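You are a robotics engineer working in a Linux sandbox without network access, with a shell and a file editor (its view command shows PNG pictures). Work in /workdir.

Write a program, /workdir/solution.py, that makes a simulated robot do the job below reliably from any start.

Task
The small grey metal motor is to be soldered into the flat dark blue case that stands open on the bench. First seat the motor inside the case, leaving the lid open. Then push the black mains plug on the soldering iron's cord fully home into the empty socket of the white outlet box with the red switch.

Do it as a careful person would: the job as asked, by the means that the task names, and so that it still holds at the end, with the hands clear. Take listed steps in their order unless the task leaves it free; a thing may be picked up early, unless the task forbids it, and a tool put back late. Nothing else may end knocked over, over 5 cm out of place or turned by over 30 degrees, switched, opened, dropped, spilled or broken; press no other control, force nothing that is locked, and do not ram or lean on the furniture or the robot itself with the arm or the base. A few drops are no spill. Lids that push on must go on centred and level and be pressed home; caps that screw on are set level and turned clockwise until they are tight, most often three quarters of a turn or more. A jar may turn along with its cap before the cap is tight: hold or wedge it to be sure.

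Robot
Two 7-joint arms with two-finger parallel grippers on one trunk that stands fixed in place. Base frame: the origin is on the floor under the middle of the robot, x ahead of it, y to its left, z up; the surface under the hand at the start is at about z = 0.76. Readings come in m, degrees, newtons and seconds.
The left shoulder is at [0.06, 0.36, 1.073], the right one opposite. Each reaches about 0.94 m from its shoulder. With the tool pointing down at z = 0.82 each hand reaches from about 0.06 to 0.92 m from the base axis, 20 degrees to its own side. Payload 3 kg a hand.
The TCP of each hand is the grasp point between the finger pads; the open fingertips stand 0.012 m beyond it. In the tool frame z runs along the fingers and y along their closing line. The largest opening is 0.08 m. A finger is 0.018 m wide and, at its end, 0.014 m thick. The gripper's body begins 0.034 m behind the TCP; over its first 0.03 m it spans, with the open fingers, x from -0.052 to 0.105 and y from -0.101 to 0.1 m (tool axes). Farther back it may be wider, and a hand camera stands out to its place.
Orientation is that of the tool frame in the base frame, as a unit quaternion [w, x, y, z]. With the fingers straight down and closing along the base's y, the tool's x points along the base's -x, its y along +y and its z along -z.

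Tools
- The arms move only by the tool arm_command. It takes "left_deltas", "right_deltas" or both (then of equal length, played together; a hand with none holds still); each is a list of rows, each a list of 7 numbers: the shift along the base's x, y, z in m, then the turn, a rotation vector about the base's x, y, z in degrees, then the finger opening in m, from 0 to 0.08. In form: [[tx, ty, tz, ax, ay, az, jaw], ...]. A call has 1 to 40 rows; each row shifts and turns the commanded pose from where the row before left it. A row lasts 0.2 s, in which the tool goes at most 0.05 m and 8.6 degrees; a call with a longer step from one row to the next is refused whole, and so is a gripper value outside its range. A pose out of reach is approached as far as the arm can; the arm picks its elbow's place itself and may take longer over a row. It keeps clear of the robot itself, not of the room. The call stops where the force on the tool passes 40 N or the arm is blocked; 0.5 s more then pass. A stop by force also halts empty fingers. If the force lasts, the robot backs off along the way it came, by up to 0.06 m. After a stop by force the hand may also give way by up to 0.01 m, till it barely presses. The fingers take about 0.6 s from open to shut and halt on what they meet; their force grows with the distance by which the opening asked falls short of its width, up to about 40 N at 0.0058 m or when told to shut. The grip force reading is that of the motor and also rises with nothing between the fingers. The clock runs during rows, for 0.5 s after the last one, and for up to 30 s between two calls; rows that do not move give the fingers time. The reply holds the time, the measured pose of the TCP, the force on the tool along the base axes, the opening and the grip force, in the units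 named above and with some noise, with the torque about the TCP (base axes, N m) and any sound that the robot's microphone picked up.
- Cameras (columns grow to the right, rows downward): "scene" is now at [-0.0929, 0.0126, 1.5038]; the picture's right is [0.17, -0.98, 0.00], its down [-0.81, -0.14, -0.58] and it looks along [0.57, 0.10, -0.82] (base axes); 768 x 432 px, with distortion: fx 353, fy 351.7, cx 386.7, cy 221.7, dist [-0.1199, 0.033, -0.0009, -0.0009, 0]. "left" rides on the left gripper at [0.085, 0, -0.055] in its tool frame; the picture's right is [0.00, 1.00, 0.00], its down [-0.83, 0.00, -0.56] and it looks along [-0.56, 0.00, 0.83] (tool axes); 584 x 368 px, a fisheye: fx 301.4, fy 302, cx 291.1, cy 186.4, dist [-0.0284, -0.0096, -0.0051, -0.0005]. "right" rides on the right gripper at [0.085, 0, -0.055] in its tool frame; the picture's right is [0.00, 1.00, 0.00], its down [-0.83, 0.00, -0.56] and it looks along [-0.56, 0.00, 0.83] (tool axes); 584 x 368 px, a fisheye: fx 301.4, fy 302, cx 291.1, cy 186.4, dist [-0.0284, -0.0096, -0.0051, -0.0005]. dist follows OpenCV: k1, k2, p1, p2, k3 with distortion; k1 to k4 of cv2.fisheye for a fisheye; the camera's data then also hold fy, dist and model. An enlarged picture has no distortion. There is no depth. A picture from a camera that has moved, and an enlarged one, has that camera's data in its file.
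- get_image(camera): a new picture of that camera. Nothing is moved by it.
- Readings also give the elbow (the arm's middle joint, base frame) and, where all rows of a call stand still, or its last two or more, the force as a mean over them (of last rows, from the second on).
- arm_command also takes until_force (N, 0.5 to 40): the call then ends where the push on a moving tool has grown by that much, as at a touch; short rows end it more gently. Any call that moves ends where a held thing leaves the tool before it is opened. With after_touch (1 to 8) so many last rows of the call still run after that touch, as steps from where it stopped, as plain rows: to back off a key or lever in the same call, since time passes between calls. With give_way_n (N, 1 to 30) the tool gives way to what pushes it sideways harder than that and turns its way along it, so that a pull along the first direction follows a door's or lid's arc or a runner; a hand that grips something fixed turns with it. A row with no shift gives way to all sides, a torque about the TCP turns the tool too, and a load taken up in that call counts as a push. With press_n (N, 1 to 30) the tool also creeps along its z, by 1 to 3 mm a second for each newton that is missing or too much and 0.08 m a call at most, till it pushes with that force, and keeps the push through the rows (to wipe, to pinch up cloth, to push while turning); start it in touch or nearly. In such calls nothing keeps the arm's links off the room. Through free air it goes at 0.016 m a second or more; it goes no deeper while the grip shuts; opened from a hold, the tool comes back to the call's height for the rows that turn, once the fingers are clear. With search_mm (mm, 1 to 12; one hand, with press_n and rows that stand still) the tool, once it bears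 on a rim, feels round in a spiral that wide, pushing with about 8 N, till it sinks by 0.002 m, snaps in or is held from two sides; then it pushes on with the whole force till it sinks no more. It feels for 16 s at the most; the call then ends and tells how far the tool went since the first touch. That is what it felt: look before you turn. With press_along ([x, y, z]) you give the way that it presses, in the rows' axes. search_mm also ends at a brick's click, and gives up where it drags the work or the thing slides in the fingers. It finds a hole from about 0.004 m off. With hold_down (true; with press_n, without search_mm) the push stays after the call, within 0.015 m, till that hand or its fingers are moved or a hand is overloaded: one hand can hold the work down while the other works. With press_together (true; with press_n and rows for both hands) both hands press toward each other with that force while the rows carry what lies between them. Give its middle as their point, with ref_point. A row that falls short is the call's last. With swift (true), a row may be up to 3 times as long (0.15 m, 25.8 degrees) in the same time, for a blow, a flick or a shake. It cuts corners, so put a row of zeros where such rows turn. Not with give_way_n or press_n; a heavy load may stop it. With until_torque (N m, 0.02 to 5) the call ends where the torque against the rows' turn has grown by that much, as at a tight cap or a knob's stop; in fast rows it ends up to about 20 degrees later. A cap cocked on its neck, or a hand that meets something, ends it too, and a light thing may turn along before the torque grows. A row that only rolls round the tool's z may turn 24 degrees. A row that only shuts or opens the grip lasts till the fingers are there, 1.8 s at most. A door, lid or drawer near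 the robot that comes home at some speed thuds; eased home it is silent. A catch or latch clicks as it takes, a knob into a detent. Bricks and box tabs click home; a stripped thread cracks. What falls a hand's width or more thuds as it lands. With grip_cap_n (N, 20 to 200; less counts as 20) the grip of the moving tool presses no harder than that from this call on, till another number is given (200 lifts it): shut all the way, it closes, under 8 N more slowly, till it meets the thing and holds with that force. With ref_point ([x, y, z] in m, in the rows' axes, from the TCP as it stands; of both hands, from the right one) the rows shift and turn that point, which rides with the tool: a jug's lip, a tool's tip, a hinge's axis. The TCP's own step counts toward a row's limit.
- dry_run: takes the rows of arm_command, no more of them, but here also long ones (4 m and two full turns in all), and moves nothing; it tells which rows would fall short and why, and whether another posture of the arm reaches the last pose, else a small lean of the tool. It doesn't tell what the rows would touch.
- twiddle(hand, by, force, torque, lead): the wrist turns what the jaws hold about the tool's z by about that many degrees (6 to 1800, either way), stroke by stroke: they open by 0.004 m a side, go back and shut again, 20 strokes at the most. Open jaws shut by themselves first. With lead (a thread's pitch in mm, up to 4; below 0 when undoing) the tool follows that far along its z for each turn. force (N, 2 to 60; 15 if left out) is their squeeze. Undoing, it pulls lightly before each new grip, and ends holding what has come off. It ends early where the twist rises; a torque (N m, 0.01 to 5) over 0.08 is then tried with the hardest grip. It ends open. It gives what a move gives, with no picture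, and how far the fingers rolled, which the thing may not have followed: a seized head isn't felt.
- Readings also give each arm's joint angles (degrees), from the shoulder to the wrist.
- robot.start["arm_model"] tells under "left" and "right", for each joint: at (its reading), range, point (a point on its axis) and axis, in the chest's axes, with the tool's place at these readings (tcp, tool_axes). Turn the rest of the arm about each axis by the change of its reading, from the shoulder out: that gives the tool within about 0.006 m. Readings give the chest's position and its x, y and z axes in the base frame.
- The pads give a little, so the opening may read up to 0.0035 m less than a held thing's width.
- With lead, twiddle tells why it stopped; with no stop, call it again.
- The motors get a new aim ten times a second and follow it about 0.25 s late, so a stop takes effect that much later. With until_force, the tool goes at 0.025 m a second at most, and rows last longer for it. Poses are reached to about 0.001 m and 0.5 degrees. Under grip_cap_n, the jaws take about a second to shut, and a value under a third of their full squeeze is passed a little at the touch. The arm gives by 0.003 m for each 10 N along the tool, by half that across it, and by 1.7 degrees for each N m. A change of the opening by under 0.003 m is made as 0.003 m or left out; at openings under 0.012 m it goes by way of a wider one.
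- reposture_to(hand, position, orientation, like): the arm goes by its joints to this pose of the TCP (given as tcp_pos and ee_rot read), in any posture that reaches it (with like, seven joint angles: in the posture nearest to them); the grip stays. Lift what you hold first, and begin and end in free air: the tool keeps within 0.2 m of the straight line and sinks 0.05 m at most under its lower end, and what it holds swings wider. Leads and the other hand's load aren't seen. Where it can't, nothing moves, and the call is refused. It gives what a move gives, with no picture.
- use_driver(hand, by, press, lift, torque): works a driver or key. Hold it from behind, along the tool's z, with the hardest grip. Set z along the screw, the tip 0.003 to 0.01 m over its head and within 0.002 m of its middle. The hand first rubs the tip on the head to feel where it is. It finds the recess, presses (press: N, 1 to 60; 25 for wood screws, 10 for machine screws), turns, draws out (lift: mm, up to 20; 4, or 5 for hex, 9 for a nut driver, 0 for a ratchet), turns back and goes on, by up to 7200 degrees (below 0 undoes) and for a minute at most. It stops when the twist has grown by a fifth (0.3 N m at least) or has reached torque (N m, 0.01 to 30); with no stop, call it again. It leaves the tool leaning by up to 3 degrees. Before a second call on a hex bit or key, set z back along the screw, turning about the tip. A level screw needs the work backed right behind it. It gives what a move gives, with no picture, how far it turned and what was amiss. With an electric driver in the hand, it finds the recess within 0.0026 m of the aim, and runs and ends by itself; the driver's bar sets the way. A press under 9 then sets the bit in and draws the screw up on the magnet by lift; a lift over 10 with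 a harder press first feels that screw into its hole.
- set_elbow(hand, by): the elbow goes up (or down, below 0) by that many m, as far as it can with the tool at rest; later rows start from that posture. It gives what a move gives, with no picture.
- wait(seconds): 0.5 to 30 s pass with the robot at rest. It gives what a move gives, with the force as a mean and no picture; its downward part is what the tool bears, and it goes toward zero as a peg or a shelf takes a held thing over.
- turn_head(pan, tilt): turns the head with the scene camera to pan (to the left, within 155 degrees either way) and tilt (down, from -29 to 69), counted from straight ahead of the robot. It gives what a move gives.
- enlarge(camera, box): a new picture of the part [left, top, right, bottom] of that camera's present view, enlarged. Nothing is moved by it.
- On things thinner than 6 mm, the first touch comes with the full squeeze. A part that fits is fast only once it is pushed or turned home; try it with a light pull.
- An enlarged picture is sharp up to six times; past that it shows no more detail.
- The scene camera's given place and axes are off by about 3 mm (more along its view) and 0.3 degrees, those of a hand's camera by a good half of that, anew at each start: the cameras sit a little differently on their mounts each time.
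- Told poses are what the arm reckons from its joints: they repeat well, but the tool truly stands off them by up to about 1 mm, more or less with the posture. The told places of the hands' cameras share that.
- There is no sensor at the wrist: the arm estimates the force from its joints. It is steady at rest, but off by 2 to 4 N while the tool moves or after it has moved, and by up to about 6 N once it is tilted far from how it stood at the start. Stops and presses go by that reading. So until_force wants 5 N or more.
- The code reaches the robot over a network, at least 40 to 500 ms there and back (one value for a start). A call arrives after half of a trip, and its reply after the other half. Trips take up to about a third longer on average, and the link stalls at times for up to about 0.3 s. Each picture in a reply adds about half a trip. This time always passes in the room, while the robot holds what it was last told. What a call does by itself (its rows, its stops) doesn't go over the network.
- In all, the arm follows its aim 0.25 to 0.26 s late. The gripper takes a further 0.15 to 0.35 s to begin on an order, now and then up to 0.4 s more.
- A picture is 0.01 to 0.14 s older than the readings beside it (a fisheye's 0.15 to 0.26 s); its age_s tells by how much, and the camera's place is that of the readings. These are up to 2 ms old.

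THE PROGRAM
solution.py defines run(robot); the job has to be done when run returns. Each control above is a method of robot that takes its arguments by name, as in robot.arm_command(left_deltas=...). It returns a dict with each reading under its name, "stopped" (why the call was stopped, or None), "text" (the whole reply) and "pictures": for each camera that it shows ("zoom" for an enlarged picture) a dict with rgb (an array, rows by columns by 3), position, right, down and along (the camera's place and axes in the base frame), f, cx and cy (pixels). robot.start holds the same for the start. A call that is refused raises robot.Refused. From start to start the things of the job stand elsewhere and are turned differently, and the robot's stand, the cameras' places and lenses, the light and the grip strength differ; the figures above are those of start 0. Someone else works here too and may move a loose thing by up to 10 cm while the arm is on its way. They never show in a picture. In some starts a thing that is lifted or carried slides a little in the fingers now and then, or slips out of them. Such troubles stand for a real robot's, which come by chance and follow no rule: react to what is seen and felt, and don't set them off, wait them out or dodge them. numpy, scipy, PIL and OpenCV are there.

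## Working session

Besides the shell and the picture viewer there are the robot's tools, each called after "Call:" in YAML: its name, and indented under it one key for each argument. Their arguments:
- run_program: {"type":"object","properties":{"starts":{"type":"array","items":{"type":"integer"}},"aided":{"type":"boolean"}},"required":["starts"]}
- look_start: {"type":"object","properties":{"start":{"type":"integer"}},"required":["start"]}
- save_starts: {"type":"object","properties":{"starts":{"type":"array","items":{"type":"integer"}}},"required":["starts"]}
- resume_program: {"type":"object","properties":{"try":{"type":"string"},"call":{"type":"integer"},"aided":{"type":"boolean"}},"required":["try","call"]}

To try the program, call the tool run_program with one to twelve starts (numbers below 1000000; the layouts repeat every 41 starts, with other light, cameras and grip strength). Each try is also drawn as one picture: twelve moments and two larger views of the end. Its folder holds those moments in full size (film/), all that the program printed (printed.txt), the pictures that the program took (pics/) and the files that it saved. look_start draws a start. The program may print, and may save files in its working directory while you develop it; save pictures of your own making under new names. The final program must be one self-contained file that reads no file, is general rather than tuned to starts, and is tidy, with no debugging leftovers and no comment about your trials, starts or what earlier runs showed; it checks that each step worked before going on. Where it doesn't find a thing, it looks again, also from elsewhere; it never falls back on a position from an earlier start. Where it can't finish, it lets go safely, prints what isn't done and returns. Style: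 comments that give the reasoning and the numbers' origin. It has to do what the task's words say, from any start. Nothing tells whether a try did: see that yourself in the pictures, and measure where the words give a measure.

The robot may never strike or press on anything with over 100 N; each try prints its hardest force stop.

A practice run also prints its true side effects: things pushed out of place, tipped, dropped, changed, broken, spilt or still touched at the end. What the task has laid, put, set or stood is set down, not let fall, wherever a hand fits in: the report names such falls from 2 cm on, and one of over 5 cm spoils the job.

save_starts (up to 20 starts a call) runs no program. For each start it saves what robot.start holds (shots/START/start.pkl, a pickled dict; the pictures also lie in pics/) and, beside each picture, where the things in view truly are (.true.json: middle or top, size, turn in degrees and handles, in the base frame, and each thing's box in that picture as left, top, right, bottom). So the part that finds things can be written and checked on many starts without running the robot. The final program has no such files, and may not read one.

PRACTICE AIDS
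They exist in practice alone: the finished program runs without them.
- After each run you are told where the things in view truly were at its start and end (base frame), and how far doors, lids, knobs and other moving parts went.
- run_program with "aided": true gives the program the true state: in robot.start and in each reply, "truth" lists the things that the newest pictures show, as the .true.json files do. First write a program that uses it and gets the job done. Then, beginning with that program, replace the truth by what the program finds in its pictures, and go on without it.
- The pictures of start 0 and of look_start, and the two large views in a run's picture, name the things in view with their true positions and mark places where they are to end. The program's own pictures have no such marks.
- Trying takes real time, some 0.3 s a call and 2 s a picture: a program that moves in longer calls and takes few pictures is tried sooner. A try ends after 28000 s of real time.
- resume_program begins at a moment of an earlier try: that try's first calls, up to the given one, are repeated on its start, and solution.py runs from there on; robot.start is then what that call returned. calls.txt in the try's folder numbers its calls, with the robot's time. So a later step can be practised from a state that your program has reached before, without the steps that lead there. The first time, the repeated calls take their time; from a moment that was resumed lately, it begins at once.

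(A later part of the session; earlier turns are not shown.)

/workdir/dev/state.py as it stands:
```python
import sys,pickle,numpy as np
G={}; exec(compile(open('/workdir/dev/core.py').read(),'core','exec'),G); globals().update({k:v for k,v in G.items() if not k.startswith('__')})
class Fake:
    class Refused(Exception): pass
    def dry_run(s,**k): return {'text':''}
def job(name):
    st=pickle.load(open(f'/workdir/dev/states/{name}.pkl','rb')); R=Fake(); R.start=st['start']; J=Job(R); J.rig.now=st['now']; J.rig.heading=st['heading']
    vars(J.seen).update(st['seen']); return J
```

```bash
cd /workdir; wc -l src/*.py; cat src/f_steps.py
```

```text
  305 src/a_head.py
  191 src/b_fit.py
  115 src/c_rig.py
  399 src/d_scene.py
   78 src/e_job.py
  724 src/f_steps.py
    4 src/g_run.py
 1816 total
# ----------------------------------------------------------------- the job

class Job:
    """The steps of the job, and the rounds of looking and doing that lead through them."""

    def __init__(self, robot):
        self.rig = Rig(robot)
        self.seen = Scene(self.rig)
        self.failed_grasps = []
        self.middle = 0.0       # the y about which the work lies
        self.carried = None     # the thing that a hand holds in the air
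        self.case_home = None   # where the case stood before the plug's turn came
        self.motor_laid = self.plug_pushed = False

    # ---- getting about

    def transit(self, hand, goal):
        """A route over everything on the bench. The hand turns with the fingers
        straight down, where it reaches equally far at every heading."""
        model, start = self.rig.models[hand], self.rig.pose(hand)
        if apart(goal, start) < 0.08 and start[2] > HOVER - 0.01:
            return list(np.linspace(start, goal, 5))
        over = [model.drawn_in(upright(raised(end, HOVER + 0.03))) for end in (start, goal)]
        return [start, raised(start, HOVER), *over, goal]

    def go(self, hand, goal):
        """Take the empty hand to a pose in free air; by its joints if a straight
        way is out of the wrist's range."""
        if apart(self.rig.pose(hand), goal) < 0.01:
            return
        self.rig.jaw[hand] = 0.08
        route = self.transit(hand, goal)
        if self.rig.can_follow(hand, route[1:]):
            self.rig.move(hand, route[1:] + [goal], speed=0.24)
        else:
            self.rig.move(hand, [self.rig.models[hand].drawn_in(raised(route[0], HOVER + 0.1))])
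            self.rig.swing(hand, goal)

    def inner_first(self, hands):
        """The hand that is further across moves first, as it may block the other."""
        return sorted(hands, key=lambda hand: SIDE[hand] * (self.rig.pose(hand)[1] - self.middle))

    def rest(self, *hands):
        """Beside the shoulders: out of the other arm's way and of the head's view."""
        for hand in self.inner_first(hands):
            self.go(hand, np.array([0.36, 0.56 * SIDE[hand], 1.08, 115 * SIDE[hand], -20, 0]))

    def survey(self):
        """Look at the bench from the head and from both sides; from 0.3 m up, the
        hands' cameras take in all of it. What isn't found is looked for again
        from further forward and from further back."""
        if self.seen.socket is None:
            self.rest(*SIDE)
            self.seen.find_socket()
        x, self.middle = self.seen.socket[:2]
        for back, aside in ((0.28, 0.21), (0.17, 0.17), (0.44, 0.24)):
            for hand in self.inner_first(SIDE):
                pose = np.array([x - back, self.middle + aside * SIDE[hand], 1.05, 90 * SIDE[hand], 0, 0])
                self.go(hand, self.rig.models[hand].drawn_in(pose))
            missing = self.seen.survey(plug_wanted=self.motor_laid)
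            if not missing:
                return
        self.seen.doubted = []
        raise Setback(f"the {missing} isn't to be seen")

    def withdraw(self, hand):
        """Let go, opening only by 6 mm a side, and leave the bench."""
        rig = self.rig
        rig.unload(hand)
        if rig.jaw[hand] == 0:
            rig.grip(hand, rig.gap(hand) + 0.013)
            if self.carried:
                self.seen.released(self.carried, rig.pose(hand))
            self.carried = None
        pose, model = rig.pose(hand), rig.models[hand]
        if pose[2] < CARRY - 0.005:
            _, free, out = way_out(pose, hand_boxes(rig.jaw[hand]), self.seen.obstacles(), self.seen.case)
            if model.overreach(shifted(pose, out)) > 0:
                free, out = UP * 0.03, UP * 0.09
            free, out = shifted(pose, free), shifted(pose, out)
            rig.move(hand, [free, out, model.drawn_in(raised(out, HOVER))], speed=0.08)

    def free_spots(self, hand, pitch, boxes, obstacles):
        """Other places on the bench as hand poses, with their cost. The hand needs
        room there, and the thing room to be taken again from any side. Near ones with
        little turn are best, towards where it first lay: a cord that is drawn out drags the
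        case along. A bent one topples the plug, so a toppled plug is turned in line with it.
        One that is wound round the case would shut the lid if it were wound further."""
        seen, pose, steps = self.seen, self.rig.pose(hand), np.arange(-0.21, 0.22, 0.03)
        root = seen.along_cord() if self.carried == "plug" and seen.plug_toppled() else None
        wound = self.carried == "plug" and seen.cord_bearing(pose) < -135
        for dx, dy, turned in itertools.product(steps, steps, range(-90, 91, 30)):
            spot = np.r_[pose[:2] + [dx, dy], BENCH + 0.01, pose[3] + turned, pitch, 0]
            on_bench = 0.35 < spot[0] < seen.socket[0] - 0.1 and abs(spot[1]) < 0.35
            if on_bench and spacing(spot, pose) > 0.04 and self.rig.models[hand].overreach(spot) < -0.02:
                room = min(CLEAR, *(hand_room(raised(spot, BENCH + z), boxes, obstacles) for z in (0.03, 0.06, 0.1)))
                around = min(0.125, np.linalg.norm(obstacles[:, :2] - spot[:2], axis=1).min())
                way = 7 * spacing(spot, pose) + 3 * spacing(spot, seen.first_seen[self.carried])
                way -= wound * wrap(bearing(spot[:2] - seen.case[:2]) - bearing(pose[:2] - seen.case[:2])) / 70
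                bend = turned / 2
                if root is not None:
                    bend = wrap(bearing(thing_axes(seen.plug)[:, 0]) + turned - bearing(spot[:2] - root))
                yield way + abs(bend) / 30 - 200 * room - 20 * around, spot

    def set_down(self, hand, pitch):
        """Lower what the hand holds onto a free spot; failing that, straight down."""
        rig, pose, model = self.rig, self.rig.pose(hand), self.rig.models[hand]
        boxes = np.r_[hand_boxes(0.05), LOADS[self.carried]]
        obstacles = self.seen.obstacles("clutter", *(("plug", "cord") if self.carried == "motor" else ("motor",)))
        spots = list(self.free_spots(hand, pitch, boxes, obstacles))
        for least in (CLOSE, OUT_OF_REACH):
            plans = []
            for cost, spot in spots:
                over = [model.drawn_in(raised(end, CARRY)) for end in (pose, upright((pose + spot) / 2), spot)]
                legs = [Leg([pose, shifted(pose, UP * 0.02), over[0]], boxes, OUT_OF_REACH),
                        Leg([*over, raised(spot, BENCH + 0.06)], boxes, least)]
                plans.append(Plan(cost, hand, 0.0, legs, None))
            if plan := self.choose(plans, obstacles):
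                rig.move(hand, [pose for leg in plan.legs for pose in leg.route[1:]], speed=0.1)
                break
        rig.move(hand, [shifted(rig.pose(hand), UP * (BENCH + 0.01 - rig.pose(hand)[2]))], speed=0.02, touch=6)
        self.withdraw(hand)

    def let_go(self):
        """Leave nothing in the hands, and the hands in free air."""
        for hand in SIDE:
            if self.rig.jaw[hand] == 0:
                self.rig.nudge(hand, np.zeros(6))       # fingers that lost hold shut meanwhile
                if self.carried and self.rig.gap(hand) > 0.012:
                    self.rig.unload(hand)
                    self.set_down(hand, self.rig.pose(hand)[4])
        for hand in SIDE:
            self.withdraw(hand)

    # ---- choosing a grasp

    def choose(self, plans, obstacles):
        """The cheapest plan that the model and the robot can both follow. Plans are
        rehearsed in batches, until none of the rest promises to be much cheaper."""
        plans, passed = sorted(plans, key=lambda plan: plan.cost)[:1500], []
        while plans or passed:
            if passed and (not plans or passed[0].cost <= plans[0].cost + 0.15):
                plan = passed.pop(0)
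                if self.rig.can_follow(plan.hand, [pose for leg in plan.legs for pose in leg.route[1:]]):
                    return plan
                continue
            batch = [plan for plan in plans if (plan.hand, len(plan.legs)) == (plans[0].hand, len(plans[0].legs))][:20]
            plans = [plan for plan in plans if not any(plan is taken for taken in batch)]
            passed = sorted(passed + self.rehearse(batch, obstacles), key=lambda plan: plan.cost)
        return None

    def rehearse(self, batch, obstacles):
        """Those of one hand's plans that pass on the model, at their full cost."""
        hand = batch[0].hand
        joints = self.rig.joints(hand)
        for i in range(len(batch[0].legs)):
            legs = [plan.legs[i] for plan in batch]
            joints, rooms = try_routes(self.rig.models[hand], joints, [leg.route for leg in legs],
                                       [leg.boxes for leg in legs], obstacles)
            fits = rooms > legs[0].least
            batch = [plan._replace(cost=plan.cost + 0.3 * tightness(room - legs[0].least))
                     for plan, room, fit in zip(batch, rooms, fits) if fit]
            joints = joints[fits]
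            if not batch:
                break
        return batch

    def pick_plans(self, hand, grasp, cost, openings, obstacles):
        """Plans up to the lift for one grasp: over to it, and down and up. A narrow
        opening, a long way and a grasp like one that failed all add to the cost."""
        for opening in openings:
            boxes = hand_boxes(opening)
            if self.rig.models[hand].overreach(grasp) > 0 or hand_room(grasp, boxes, obstacles) < CLOSE:
                continue
            room, free, out = way_out(grasp, boxes, obstacles, self.seen.case)
            if room < CLOSE:
                continue
            extra = tightness(room) + 15 * (openings[0] - opening)
            extra += 0.5 * sum(np.abs(wrap(failed - grasp)[3:5]).max() < 8 for failed in self.failed_grasps) ** 2
            for wound in windings(grasp, hand):
                near, back = shifted(wound, free), shifted(wound, out)
                there = self.transit(hand, raised(back, HOVER))
                legs = [Leg(there, hand_boxes(0.08), CLEAR),
                        Leg([there[-1], back, near, wound, near, back], boxes, CLOSE)]
                yield Plan(cost + extra + 0.3 * min(apart(there[0], there[-1]), 0.4), hand, opening, legs, wound)

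    def fetch(self, thing, make_plan):
        """Go over the thing, plan anew from a close look, and take it; it may be
        moved until the last moment. Returns the plan with the rest of the way."""
        rig, looked_with = self.rig, None
        self.seen.doubted.append(getattr(self.seen, thing))     # until it is in the hand
        self.rest(*SIDE)
        for _ in range(5):
            plan = make_plan()
            if plan is None:
                raise Setback(f"found no way to take the {thing}")
            hand, (hover, back, near) = plan.hand, plan.legs[1].route[:3]
            if hand == looked_with and apart(rig.pose(hand), hover) < 0.05:
                break
            self.rest(other(hand))
            rig.jaw[hand] = 0.08
            rig.move(hand, plan.legs[0].route[1:] + [hover], speed=0.24)
            self.seen.look_closely(hand, thing)
            looked_with = hand
        else:
            raise Setback(f"no way to take the {thing} holds up to a close look")
        rig.jaw[hand] = plan.opening
        rig.move(hand, [hover, hover, back, back], speed=0.12)
        rig.move(hand, [near, near], speed=0.08)
        self.failed_grasps.append(plan.grasp)       # until it is known to hold
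        self.seen.confirm(hand, thing)
        if rig.move(hand, [plan.grasp], speed=0.025, touch=10) and (rig.pose(hand) - plan.grasp)[2] > 0.004:
            raise Setback(f"the fingers met something above the {thing}")
        if not GAPS[thing][0] < rig.grip(hand, 0.0, GRIPS[thing]) < GAPS[thing][1]:
            raise Setback(f"the fingers didn't close on the {thing} as they should")
        self.failed_grasps.pop()
        self.carried, self.seen.doubted = thing, []
        rig.move(hand, plan.legs[1].route[-2:], speed=0.08)
        return plan

    # ---- the motor

    def motor_places(self, obstacles):
        """Hand poses that lay the motor down near the middle of the case, as
        (cost, pose, the two shifts out). The hand is far wider than the case, so
        its long side must run along the lid, and it leans away from it."""
        places, boxes = [], hand_boxes(0.036)
        for heading, pitch, x in itertools.product((0, -25, 25, 180, 155, 205), PITCHES, (0.002, 0.008, 0.013)):
            spot = np.array([x, 0, CASE_FLOOR + pad_lift(pitch)]) + MOTOR_AHEAD * level(heading)
            pose = np.r_[on_case(self.seen.case, spot), self.seen.case[2] + heading, pitch, 0]
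            if hand_room(pose, boxes, obstacles) > 0.004:
                room, free, out = way_out(pose, boxes, obstacles, self.seen.case)
                if room > 0.004:
                    places.append((1.5 * tightness(room) + 15 * x + 0.1 * (heading % 180 != 0), pose, free, out))
        return places

    def motor_carries(self, plan, places):
        """The plan, carried on to each of the places: low over the bench, low at
        first, or over the lid all the way."""
        model, boxes, (there, down) = self.rig.models[plan.hand], hand_boxes(0.036), plan.legs
        for cost, place, free, out in places:
            # A motor that is let go askew drops at one end: 4 mm at 15 degrees.
            askew = abs(place[4] - plan.grasp[4])
            if askew > 16 or model.overreach(place) > 0:
                continue
            for wound in windings(shifted(place, UP * 0.012 * np.sin(np.radians(askew))), plan.hand):
                near, back = shifted(wound, free), shifted(wound, out)
                for extra, first, last in ((0, SKIM, SKIM), (0.15, SKIM, CARRY), (0.35, CARRY, CARRY)):
                    start, end = down.route[-2 if first == SKIM else -1], near if last == SKIM else back
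                    lifted, above = raised(start, first), raised(end, last)
                    halfway = np.r_[(lifted + above)[:2] / 2, first, wound[3], above[4] / 2, 0]
                    way = [start, lifted, model.drawn_in(upright(lifted)), model.drawn_in(halfway), above]
                    legs = [there, down._replace(route=[*down.route[:-1], start]),
                            Leg(way, np.r_[boxes, LOADS["motor"]], CLEAR),
                            Leg([above, end, near, wound, near, back], boxes, CLOSE)]
                    extra += 0.02 * askew + 0.001 * abs(wound[3] - start[3])
                    yield plan._replace(cost=plan.cost + cost + extra, legs=legs)

    def motor_plan(self):
        """Across the motor's body if there is room, else by its ends. The cord comes to
        no harm if brushed, and the clutter's shape is known only roughly, so they may
< truncated lines 271-473 >
...       rig.grip(hand, 0.0, 20)
            rig.move(hand, [raised(way.arc[0], rig.pose(hand)[2])], speed=0.05)
            rig.settle(hand, way.arc[0])
            rig.move(hand, way.arc[1:], speed=0.008, touch=22)
            rig.move(hand, [shifted(rig.pose(hand), -0.008 * level(way.waiting[3]))], speed=0.04)
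            rig.grip(hand, 0.0)
            rig.move(hand, [way.waiting, way.waiting], speed=0.05)
        raise Setback("the plug can't be brought to an angle that reaches the socket")

    def enter_socket(self, hand, held):
        """Lower the pins into the holes. What is least sure is the plug's tilt in
        the fingers, so further tries go forward and back, by the play of a pin in
        its hole. Returns the load that the arm reads in free air, or None if the
        pins sank less than the 3 mm that the arm may give on the plate."""
        rig = self.rig
        for dx in (0, 0.0015, -0.0015, 0.003, -0.003):
            level_with = self.pose_for(held, (dx, 0, 0))
            rig.settle(hand, shifted(level_with, UP * 0.004))
            rest_load = rig.load(hand)
            rig.move(hand, [shifted(level_with, UP * -0.010)], speed=0.01, touch=12)
            self.note("enter", hand, dx, level_with[2] - rig.pose(hand)[2])
            if level_with[2] - rig.pose(hand)[2] > 0.003:
                return rest_load
            rig.move(hand, [shifted(rig.pose(hand), UP * 0.005)], speed=0.04)
        return None

    def push(self, hand, held, rest_load):
        """Press down with up to 33 N: the task names 25, and the robot stops at 40.
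        The stretched arm gives about 1 mm a newton downward but is over ten
        times stiffer along its length; pressing swings it outward and pitches
        the hand, which would wedge the pins. So the hand turns with whatever
        twists the pins, and at the full force it also rocks a little."""
        rig = self.rig
        outward = unit((rig.pose(hand)[:3] - rig.models[hand].points[1]) * [1, 1, 0])
        rocking = [-1.0, -1.0, 2.0, 1.5, -1.5]
        for _ in range(25):
            pose, (force, torque) = rig.pose(hand), rig.load(hand) - rest_load
            self.note("push", hand, force, torque)
            if not rocking or (rig.snapped and force[2] > 15):
                break
            pins = pose[:3] + tool_axes(pose) @ held.tips + UP * PIN_LENGTH / 2
            spin = np.clip(1.7 * (torque - np.cross(pins - tool_point(pose), force)), -1, 1) * [0.5, 1, 0]
            step = np.clip((33 - force[2]) / 3500, 0.0015, 0.005)
            if force[2] > 31:
                spin[1], step = -rocking.pop(0), 0.0
            shift = np.cross(np.radians(spin), pose[:3] - pins) - UP * step
            shift += outward * (np.clip(force @ outward, -15, 15) / 25000 - 0.1 * step)
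            rig.nudge(hand, np.r_[shift, 0, -spin[1], spin[0]])
        rig.unload(hand)

    def press_home(self, hand, held, rest_load):
        """Push until the plug snaps in. One that jams is let go of: it then
        stands up in the holes by itself, and is taken anew."""
        rig, depth = self.rig, 0.0
        for _ in range(3):
            self.push(hand, held, rest_load)
            self.note("pushed", hand, rig.snapped)
            if rig.snapped:
                return True
            rig.grip(hand, PLUG[1] + 0.006)
            before, depth = depth, self.seen.plug_depth(hand)
            held = self.best_hold(hand)
            rig.settle(hand, self.pose_for(held, (0, 0, -depth)))
            rig.grip(hand, 0.0)
            if depth < before + 0.001:
                break
        return depth > PIN_LENGTH - 0.0015

    def best_hold(self, hand):
        """The hold nearest to the plug's middle that reaches the socket."""
        for behind in (0.003, 0.008, 0.013):
            tips = np.array([behind, 0, -0.004]) + TIPS
            least = self.least_pitch(hand, held_as(tips, 0))
            if least is not None and least < 40:
                break
        return held_as(tips, max((least or 52) + 4, min(self.rig.pose(hand)[4], 45)))

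    def plug_in(self):
        """Take the plug to the outlet, set it in the holes and press it home."""
        rig = self.rig
        self.plug_pushed = False
        if self.case_home is None:
            self.case_home = self.seen.case
        if self.case_in_the_way() and (plan := self.case_plan(list(self.plugging_hands()))):
            return self.shift_case(plan)
        plan = self.fetch("plug", self.plug_plan)
        if plan.aside is not None:
            return self.set_down(plan.hand, plan.aside)
        hand, waiting = plan.hand, plan.legs[3].route[1]
        rig.move(hand, plan.legs[2].route[1:] + plan.legs[2].route[-1:], speed=0.15)
        self.seen.confirm(hand)
        self.failed_grasps.append(plan.grasp)       # should there be another try
        # The other hand looks on from as far ahead as it reaches, so as to see past the fingers.
        side = SIDE[other(hand)]
        onlooker = np.r_[waiting[0] + 0.12, waiting[1] + 0.26 * side, 0.99, 55 * side, 0, -30 * side]
        self.go(other(hand), rig.models[other(hand)].drawn_in(onlooker))
        for _ in range(3):
            rig.move(hand, [raised(waiting, rig.pose(hand)[2]), waiting, waiting], speed=0.06)
            held, way = self.straighten_plug(hand)
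            rig.move(hand, [way.before, self.pose_for(held, (0, 0, 0.004))], speed=0.04)
            rig.snapped, waiting = False, way.waiting
            rest_load = self.enter_socket(hand, held)
            if rest_load is not None:
                self.carried = None
                self.seen.released("plug", self.seen.socket)
                self.plug_pushed = self.press_home(hand, held, rest_load)
                if self.plug_pushed:
                    return self.withdraw(hand)
                # The cord may lie under the plug: out, and in again.
                self.carried = "plug"
                rig.move(hand, [shifted(rig.pose(hand), UP * 0.025)], speed=0.02)
        raise Setback("the plug didn't go home")

    # ---- the case and its lid

    def case_in_the_way(self):
        """Whether the lid bars every way of the plug to the socket. A plug that lies
        right beside the case is moved first, or it would be hemmed in."""
        seen = self.seen
        if self.socket_free(seen.case, self.plugging_hands()) or spacing(seen.plug, seen.case) < 0.13:
            return False
        self.rest(*SIDE)
        return (plan := self.plug_plan()) is None or plan.aside is not None

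    def case_offset(self, case):
        """How far a case there is from its home, as a share of the 5 cm or
        30 degrees from which the task counts a thing out of place."""
        home = case if self.case_home is None else self.case_home
        return max(spacing(case, home) / 0.05, abs(wrap(case[2] - home[2])) / 30)

    def case_places(self, hands, around):
        """The three free places nearest to the case's home that let those hands by, if any are named."""
        case, home, places = self.seen.case, self.case_home, []
        shifts = [(0, 0), *itertools.product((0.015, 0.03, 0.04), range(0, 360, 30))]
        for (far, way), turned in itertools.product(shifts, (0, -12, 12, -22, 22)):
            place = np.r_[home[:2] + far * level(way)[:2], case[2] + wrap(home[2] + turned - case[2]), case[3]]
            if off_case(place, around).min() > CLEAR:
                places.append(place)
        places.sort(key=self.case_offset)
        return list(itertools.islice((at for at in places if not hands or self.socket_free(at, hands, 0.008)), 3))

    def case_plan(self, hands):
        """To take the case by a side wall, with the hand's long side along the lid, and slide it."""
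        case, obstacles, plans = self.seen.case, self.seen.obstacles("motor", "plug", "clutter"), []
        around = obstacles[off_case(case, obstacles) > 0.012]       # the lid leans out by 7 mm
        places = self.case_places(hands, around)
        for hand, side, heading, pitch in itertools.product(SIDE, (1, -1), (0, 180), PITCHES):
            spot = np.array([0.015, side * (CASE[1] - CASE_WALL) / 2, CASE_FLOOR + pad_lift(pitch)])
            grasp = np.r_[on_case(case, spot), case[2] + heading, pitch, 0]
            picks = self.pick_plans(hand, grasp, 0.004 * abs(pitch), (0.022,), obstacles)
            for pick, place in itertools.product(picks, places):
                there, down = pick.legs
                slid = np.r_[on_case(place, spot), pick.grasp[3] + place[2] - case[2], pitch, 0]
                if hand_room(slid, down.boxes, around) > CLOSE:
                    legs = [there, down._replace(route=down.route[:4]),
                            Leg([pick.grasp, slid], down.boxes, OUT_OF_REACH)]
                    plans.append(pick._replace(cost=pick.cost + self.case_offset(place), legs=legs))
        return self.choose(plans, obstacles)

    def shift_case(self, plan):
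        """Slide the case, slowly enough for the motor to stay put in it; it stops at anything in its way."""
        rig, seen, hand = self.rig, self.seen, plan.hand
        _, back, near, grasp = plan.legs[1].route
        rig.jaw[hand] = plan.opening
        rig.move(hand, plan.legs[0].route[1:], speed=0.2)
        rig.move(hand, [back, near, near], speed=0.08)
        seen.confirm(hand)
        if rig.move(hand, [grasp], speed=0.025, touch=8) and (rig.pose(hand) - grasp)[2] > 0.004:
            raise Setback("the fingers met something above the case's wall")
        if rig.grip(hand, 0.0) > CASE_WALL + 0.003:
            raise Setback("the fingers closed on more than the case's wall")
        rig.move(hand, [plan.legs[2].route[-1]], speed=0.02, touch=12)
        pose, places = rig.pose(hand), np.array([np.r_[seen.case[:2], BENCH], seen.motor[:3]])
        middle, motor = pose[:3] + (places - grasp[:3]) @ turn("z", pose[3] - grasp[3]).T
        seen.case = np.r_[middle[:2], seen.case[2] + pose[3] - grasp[3], seen.case[3]]
        seen.released("motor", motor)
        self.withdraw(hand)

    def put_case_back(self):
        """The case is light enough for the cord to drag it along."""
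        self.rest(*SIDE)
        plan = self.case_plan([])
        if plan is None:
            raise Setback("found no way to put the case back")
        self.shift_case(plan)

    def under_lid(self, angle, heading, most_lean, press, out=0.0):
        """The pose at which the face of the shut fingers presses so far into the lid's free edge.
        The lower the lid, the more they point at its hinge, as far as the reach allows; upright
        ones lift the edge by friction. A lid that rests on the motor gapes by 14 mm, which lets
        the fingertips in by 7 mm only."""
        case = np.r_[self.seen.case[:3], angle]
        way = -np.cos(np.radians(heading - case[2]))        # 1 with the hand's camera over the hinge
        pose = np.r_[0, 0, 0, heading, max(way * np.clip(80 - angle, 0, most_lean), -30), 0]
        face, _, along = tool_axes(pose).T
        pose[:3] = on_lid(case, np.array([CASE[0] / 2 + out, 0, -CASE_WALL / 2]))
        return shifted(pose, along * (np.interp(angle, (10, 40), (0.007, 0.012)) - 0.009) + way * face * (press - 0.009))

    def open_lid(self):
        """The lid turns at the lightest touch, even the cord's. Shut fingers come in
        under its free edge and take it back along its arc; they may brush the rim."""
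        rig, case, plans = self.rig, self.seen.case, []
        self.rest(*SIDE)
        for hand, aside, lean in itertools.product(SIDE, (180, 0), (50, 35, 15)):
            for heading in [pose[3] for pose in windings(np.r_[0, 0, 0, case[2] + aside, 0, 0], hand)]:
                angles, presses = np.linspace(case[3], LID_OPEN, 7), (-0.001, 0.002, 0.002, 0.002, 0.002, 0.001, 0)
                arc = [self.under_lid(angle, heading, lean, press) for angle, press in zip(angles, presses)]
                before = self.under_lid(case[3], heading, lean, -0.004, 0.03)
                after = self.under_lid(LID_OPEN - 10, heading, lean, 0, 0.05)
                there = self.transit(hand, raised(before, HOVER))
                legs = [Leg(there, hand_boxes(0), CLEAR),
                        Leg([there[-1], before, *arc, after], hand_boxes(0), -CLOSE)]
                plans.append(Plan(0.3 * (aside == 0) - lean / 25 + apart(there[0], there[-1]), hand, 0.0, legs, None))
        plan = self.choose(plans, self.seen.obstacles("plug", "clutter", lid=False))
        plan = plan or self.choose(plans, self.seen.obstacles("plug", lid=False))
        if plan is None:
            raise Setback("found no way to the lid")
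        hand, (_, before, *arc, after) = plan.hand, plan.legs[1].route
        rig.jaw[hand] = 0.0
        rig.move(hand, plan.legs[0].route[1:] + [before, before], speed=0.15)
        rig.move(hand, arc, speed=0.02, touch=8)
        rig.move(hand, [shifted(rig.pose(hand), 0.01 * level(case[2])), after], speed=0.05)

    # ---- the whole

    def undone(self):
        """The steps that the last survey shows are left, with what is amiss."""
        seen = self.seen
        steps = [(seen.case[3] > LID_OPEN - 6, self.open_lid, "the lid isn't fully open"),
                 (self.motor_laid and seen.motor_in_case(), self.seat_motor, "the motor isn't seated in the case"),
                 (self.plug_pushed and seen.plug_in_socket(), self.plug_in, "the plug isn't home in the socket"),
                 (self.case_offset(seen.case) < 0.88, self.put_case_back, "the case is out of its place")]
        return {step: what for done, step, what in steps if not done}

    def work(self):
        """Each round looks at the bench and takes the first step that is left. A plug
        that falls badly takes a few rounds to stand up again, hence its many tries.
        A lid that won't stay open doesn't hold up the rest; it gets another try once the cord has moved."""
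        tries = {self.open_lid: 2, self.seat_motor: 10, self.plug_in: 16, self.put_case_back: 3}
        left, blind_rounds = {self.survey: "the motor isn't seated and the plug isn't in"}, 0
        while blind_rounds < 4:
            try:
                blind_rounds += 1
                self.let_go()
                self.survey()
                left, blind_rounds = self.undone(), 0
                steps = [step for step in left if tries[step] or step != self.open_lid]
                if not steps or not tries[steps[0]]:
                    break
                tries[self.open_lid] += steps[0] == self.plug_in and not tries[self.open_lid]
                tries[steps[0]] -= 1
                steps[0]()
            except (Setback, ValueError) as setback:        # the latter: nothing to choose from
                print(f"Setback: {setback}")
        else:
            with contextlib.suppress(Setback):
                self.let_go()
        print("Not done, as last seen: " + "; ".join(left.values()) if left else "Done.")

    def note(self, *a):
        pass
```

```bash
cd /workdir; cat src/g_run.py; cat /tmp/c.py; cat dev/exp4.py; cat dev/build.sh
```

```text
def run(robot):
    Job(robot).work()
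import sys,os,time; sys.path.insert(0,'/workdir/dev')
from state import *
class Stop(Exception): pass
names=sorted((n[:-4] for n in os.listdir('/workdir/dev/states') if n.startswith('p_')),key=lambda n:int(n.split('start')[1])%41)
for n in names:
    out=[]
    for ang in (10,30,70):
        J=job(n); J.seen.case=np.r_[J.seen.case[:3],ang]; J.rest=lambda *a:None
        def mv(hand,route,*a,**k): out.append((hand[0],round(route[-1][3]),round(route[-1][4]))); raise Stop
        J.rig.move=mv
        try: J.open_lid()
        except Stop: pass
        except Setback: out.append(None)
    print(int(n.split('start')[1])%41,out,end=' | ')
def run(robot):
    st=pickle.load(open('/workdir/runs/034_start34/rec.pkl','rb'))[2]
    robot.start['arm_model']=st['arm_model']; robot.start.setdefault('truth',[])
    pickle.dump(('start',{},_pack(robot.start)),REC)
    J=Job(robot); J.rig.heading={'left':90,'right':-90}; J.motor_laid=True
    J.seen.socket=np.array([0.936,0.09,PLATE_TOP,0]); J.seen.head=np.array([-0.09,0,1.5]); J.seen.expected['plug']=np.array([0.78,-0.03,0.78])
    for (x,y,yaw) in VARIANTS:
        try:
            J.let_go(); J.survey(); p=J.seen.plug
            if abs(thing_axes(p)[2,1])<0.42: print('stays',p.round(2)); break
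            plan=J.fetch('plug',lambda:J.plug_plan(plugging=False)); p=J.seen.plug
            turned=wrap(yaw-bearing(thing_axes(p)[:,0]))
            J.free_spots=lambda hand,pitch,b,o:[(0,np.r_[x,y,BENCH+0.01,J.rig.pose(hand)[3]+turned,pitch,0])]
            _w=J.withdraw
            def w(h): print((x,y,yaw),'turned',round(turned),h,plan.grasp[3:5].round(),plan.aside,'held',brief('soldering iron plug'),end=' -> '); _w(h); print(brief('soldering iron plug'))
            J.withdraw=w; J.set_down(plan.hand,plan.aside); J.withdraw=_w
        except Setback as e: print('setback',e)
cd /workdir
cat src/a_head.py src/b_fit.py src/c_rig.py src/d_scene.py src/e_job.py src/f_steps.py > dev/core.py
if [ "$1" = final ]; then grep -v 'self\.note(' dev/core.py | python3 -c "
import sys
s=sys.stdin.read().replace('\n    def note(self, *a):\n        pass\n','')
sys.stdout.write(s+open('src/g_run.py').read())" > solution.py
else cat dev/core.py dev/logwrap.py > solution.py; fi
python3 -m py_compile solution.py && wc solution.py
```

```bash
cd /workdir; sed -n 265,478p src/f_steps.py
```

```text
            obstacles, picks = self.seen.obstacles(*soft), []
            for hand, aside, pitch in itertools.product(SIDE, (0, 180, 90, 270), PITCHES):
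                by_ends = aside % 180 != 0
                spot = motor[:3] + UP * (pad_lift(pitch) - MOTOR_RADIUS)
                spot += level(motor[3]) * MOTOR_SHAFT / 2 if by_ends else level(motor[3] + aside) * MOTOR_AHEAD
                cost = 0.3 + 0.9 * by_ends + 0.004 * abs(pitch) - 0.5 * SIDE[hand] * motor[1]
                picks += self.pick_plans(hand, np.r_[spot, motor[3] + aside, pitch, 0], cost,
                                         (0.046,) if by_ends else (0.04, 0.03), obstacles)
            places = self.motor_places(obstacles)
            plan = self.choose([plan for pick in picks for plan in self.motor_carries(pick, places)], obstacles)
            if plan:
                return plan
        return self.choose([pick._replace(aside=pick.grasp[4]) for pick in picks], obstacles)

    def seat_motor(self):
        """Carry the motor to the case and lower it until it touches the floor."""
        rig = self.rig
        # One that fell into the case is laid anew, but counts if it can't be taken.
        self.motor_laid = self.seen.motor_in_case() and self.motor_plan() is None
        if self.motor_laid:
            return None
        # If it couldn't be taken for the plug beside it, that is moved aside.
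        if self.seen.plug_by_motor() and self.seen.doubts(self.seen.motor):
            plan = self.fetch("plug", lambda: self.plug_plan(plugging=False))
        else:
            plan = self.fetch("motor", self.motor_plan)
        if plan.aside is not None:
            return self.set_down(plan.hand, plan.aside)
        hand, (_, end, near, place, _, back) = plan.hand, plan.legs[3].route
        for route, speed in ((plan.legs[2].route[1:], 0.15), ([end, near], 0.08)):
            rig.move(hand, route + route[-1:], speed)
            self.seen.confirm(hand)
        # Aimed 2 mm into the floor, so that the motor is surely down. Resting
        # on the case's rim, it would stop 12 mm short.
        rig.move(hand, [shifted(place, UP * -0.002)], speed=0.02, touch=6)
        if rig.gap(hand) < 0.015 or (rig.pose(hand) - place)[2] > 0.01:
            raise Setback("the motor didn't come down on the case's floor")
        rig.grip(hand, rig.gap(hand) + 0.012)
        self.carried, self.motor_laid = None, True
        self.seen.released("motor", place)
        rig.move(hand, [near, back, raised(back, HOVER)], speed=0.08)

    # ---- the way of the plug

    def pose_for(self, held, tips, tilt=0.0):
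        """The hand pose that brings the pins' tips to a place at the outlet, the
        plug being tilted by so much (pins forward)."""
        pose = np.r_[0, 0, 0, self.seen.socket[3], held.pitch + tilt, 0]
        pose[:3] = self.seen.at_outlet(tips) - tool_axes(pose) @ held.tips
        return pose

    def least_pitch(self, hand, held, slack=0.0):
        """The least pitch at which the hand, swung about the pads, would reach
        the plug in the socket. Past 56 degrees the reach grows no more."""
        seated = self.pose_for(held, (0, 0, -PIN_LENGTH))
        pitches = [pitch for pitch in range(10, 57)
                   if self.rig.models[hand].overreach(np.r_[seated[:4], pitch, 0]) < slack]
        return min(pitches, default=None)

    def plugging_hands(self):
        """Each hand that reaches the socket, with the plug's middle from its pads (a hold
        on the rear half adds to the reach), its least pitch, and the arm's posture there."""
        for hand in SIDE:
            body = np.array([0.008, 0, -0.003])
            if (self.least_pitch(hand, held_as(body + TIPS, 0)) or 90) > 36:
                body = np.array([0.013, 0, -0.004])
            least = self.least_pitch(hand, held_as(body + TIPS, 0))
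            if least is not None:
                there = self.pose_for(held_as(body + TIPS, least), (-0.06, 0, 0.03))
                yield hand, body, least, self.rig.models[hand].posture(there)

    def socket_free(self, case, hands, room=0.0):
        """Whether a case there lets one of those hands by with a plug that was picked up steeply."""
        return any(self.outlet_way(hand, posture, held_as(body + TIPS, 10), least + 4, case, room)
                   for hand, body, least, posture in hands)

    def swing_arc(self, held, wanted, y):
        """The poses that swing the plug between the pads by pushing its pins
        against the plate's front edge: an arc about the tips, which stay 9 mm
        under the plate's top. It goes 25 degrees at most before the next look."""
        pitch = np.clip(held.pitch + 35, wanted - 14, wanted - 4)
        first = pitch - held.pitch
        last = max(first - 25, pitch - wanted) - 3      # pads and arm give by 3 degrees
        edge = np.array([-PLATE_HALF - PIN_RADIUS, y, -0.009])
        arc = [self.pose_for(swung(held, pitch - tilt), edge + [0.0005, 0, 0], tilt)
               for tilt in np.linspace(first, last, 4)]
        return [self.pose_for(held, edge - [0.005, 0, 0], first), *arc]

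    def outlet_way(self, hand, joints, held, wanted, case, least_room=0.0):
        """The poses at the outlet: waiting where the hand's camera looks down on
        the holes, swinging the plug to the wanted pitch, and coming in low over
        the plate, whose edge then holds the cord back. They are shifted aside or
        up if the case's lid is in the way; None if that doesn't give the least room."""
        ready, ways = swung(held, wanted), []
        for y, x, z, before in ((0, -0.068, 0.045, (-0.05, 0, 0.004)), (0.028, -0.068, 0.045, (-0.045, 0.025, 0.004)),
                                (-0.028, -0.068, 0.045, (-0.045, -0.025, 0.004)), (0, -0.06, 0.08, (-0.01, 0, 0.025))):
            waiting = np.r_[self.seen.at_outlet([x, y, z]), self.seen.socket[3], wanted, 0]
            arc, last = [waiting] * 5, waiting
            if held.pitch < wanted:
                arc, last = self.swing_arc(held, wanted, y), self.swing_arc(swung(held, wanted - 8), wanted, y)[0]
            inward = [self.pose_for(ready, tips) for tips in (before, (0, 0, 0.004), (0, 0, -0.011))]
            ways.append(OutletWay(waiting, arc, inward[0], [waiting, arc[0], last, waiting, *inward]))
        rooms = try_routes(self.rig.models[hand], joints, [way.route for way in ways],
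                           [hand_boxes(PLUG[1])] * len(ways), lid_skin(case))[1]
        return ways[np.argmax(np.minimum(rooms, 0.012))] if rooms.max() > least_room else None

    def plug_carries(self, plan, ending):
        """The plan, carried on to the socket. The plug goes round the case the
        way its cord came, so that the cord isn't drawn across the lid."""
        model, case, boxes = self.rig.models[plan.hand], self.seen.case, hand_boxes(PLUG[1])
        start, waiting = plan.legs[1].route[-1], ending.waiting
        ends = np.array([start[:2], waiting[:2]]) - case[:2]
        angles = np.linspace(self.seen.cord_bearing(start), bearing(ends[1]), 6)[1:5]
        radii = np.maximum(np.linspace(*np.linalg.norm(ends, axis=1), 6)[1:5], 0.2 if angles[0] > 170 else 0.12)
        round_case = case[:2] + level(angles[:, None])[:, :2] * radii[:, None]
        for extra in (0, 0.06):
            lifted = raised(start, CARRY + extra)
            way = [start, lifted, model.drawn_in(upright(lifted))]
            for spot, turned, leant in zip(round_case, (0.3, 0.7, 1, 1), (0, 0, 0.4, 0.8)):
                heading = start[3] + turned * (waiting[3] - start[3])
                way.append(model.drawn_in(np.r_[spot, lifted[2], heading, leant * waiting[4], 0]))
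            way.append(raised(waiting, lifted[2]))
            legs = [Leg(way, np.r_[boxes, LOADS["plug"]], CLEAR), Leg([way[-1], *ending.route], boxes, 0.001)]
            yield plan._replace(cost=plan.cost + 3 * extra + 0.001 * abs(start[3]), legs=plan.legs + legs)

    def plug_plan(self, plugging=True):
        """Straight to the socket, or, at a far higher cost, to a better place on the
        bench. The clutter's shape is known only roughly, so it may be given up."""
        for soft in (("motor", "clutter"), ("motor",)):
            obstacles = self.seen.obstacles(*soft)
            direct = self.plugging_plans(obstacles) if plugging else []
            if plan := self.choose([*direct, *self.righting_plans(obstacles)], obstacles):
                return plan
        return None

    def plugging_plans(self, obstacles):
        """The fingers close along the line of the pins. The hand comes from the cord's
        side: the cord then leaves the socket towards the robot and stays from under the plug."""
        plug, axes = self.seen.plug, thing_axes(self.seen.plug)
        if self.seen.plug_toppled():
            return
        for hand, body, least, posture in self.plugging_hands():
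            for pitch in (*range(-30, least - 4, 5), least + 2, least + 4, *range(least + 10, 62, 7)):
                swing = max(0, least - pitch)
                cost = 0.01 * least + (0.15 + (swing / 50) ** 2 if swing else 0.01 * abs(pitch - least - 4))
                grasp = pose_of(plug[:3] - axes @ body, axes @ pitched(pitch))
                # Past a swing of 55 degrees, the plate's edge would push along the pins.
                if swing > 55 or not -40 < grasp[4] < 60 or grasp[2] < BENCH + pad_lift(grasp[4]):
                    continue
                picks = list(self.pick_plans(hand, grasp, cost, (0.05, 0.043), obstacles))
                wanted = least + 4 if swing else pitch
                ending = picks and self.outlet_way(hand, posture, held_as(body + TIPS, pitch), wanted, self.seen.case)
                if ending:
                    for pick in picks:
                        yield from self.plug_carries(pick, ending)

    def righting_plans(self, obstacles):
        """Plans that only move a fallen or hemmed-in plug to a free place, and turn
        its pins downward by pitching the hand. One that lies on its side is taken
        by its front and back, above the cord. A palm that comes down on a cord that
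        stands up would roll the plug over."""
        plug, axes = self.seen.plug, thing_axes(self.seen.plug)
        on_side = abs(axes[2, 1]) > 0.6
        cord = plug[:3] + (box_skin(np.array([0.03, 0.008, 0.008])) + [-0.045, 0, 0]) @ axes.T
        for hand, aside, pitch in itertools.product(SIDE, (-90, 90), (*PITCHES, 58)):
            spot = plug[:3] + UP * (pad_lift(pitch) + 0.003 if on_side else 0.004)
            grasp = np.r_[spot, bearing(axes[:, 0 if on_side else 1]) + aside, pitch, 0]
            in_hand = tool_axes(grasp).T @ axes
            tilt, release = min((np.linalg.norm(pitched(at) @ in_hand[:, 2] - UP), at) for at in range(-30, 61, 5))
            cost = 3 + 4 * tilt + 0.01 * abs(pitch) + (hand_room(grasp, hand_boxes(0.056)[:6], cord) < 0)
            for plan in self.pick_plans(hand, grasp, cost, (0.056, 0.046), obstacles):
                yield plan._replace(aside=release)

    # ---- plugging in

    def look_at_holes(self, hand):
        """Place the holes; from a little to either side, if the cord hides them."""
        start = self.rig.pose(hand)
        for aside in (0.02, -0.02, 0):
            if self.seen.place_socket(hand):
                break
            self.rig.move(hand, [shifted(start, [0, aside, 0.005])] * 2, speed=0.05)

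    def straighten_plug(self, hand):
        """Swing the plug until the socket is in reach; returns how it is held and
        the way on. In the lightest grip it turns at about 7 N on the pins."""
        rig = self.rig
        self.look_at_holes(hand)
        for _ in range(7):
            held = self.seen.held_plug(hand)
            least = self.least_pitch(hand, held, 0.0012)
            if least is None:
                break
            wanted = held.pitch if held.pitch >= least else least + 5
            way = self.outlet_way(hand, rig.joints(hand), held, wanted, self.seen.case, BRUSHING)
            if way is None:
                break
            if held.pitch >= least:
                return held, way
            rig.grip(hand, 0.0, 20)
            rig.move(hand, [raised(way.arc[0], rig.pose(hand)[2])], speed=0.05)
            rig.settle(hand, way.arc[0])
            rig.move(hand, way.arc[1:], speed=0.008, touch=22)
            rig.move(hand, [shifted(rig.pose(hand), -0.008 * level(way.waiting[3]))], speed=0.04)
            rig.grip(hand, 0.0)
            rig.move(hand, [way.waiting, way.waiting], speed=0.05)
        raise Setback("the plug can't be brought to an angle that reaches the socket")

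    def enter_socket(self, hand, held):
        """Lower the pins into the holes. What is least sure is the plug's tilt in
        the fingers, so further tries go forward and back, by the play of a pin in
        its hole. Returns the load that the arm reads in free air, or None if the
        pins sank less than the 3 mm that the arm may give on the plate."""
        rig = self.rig
```

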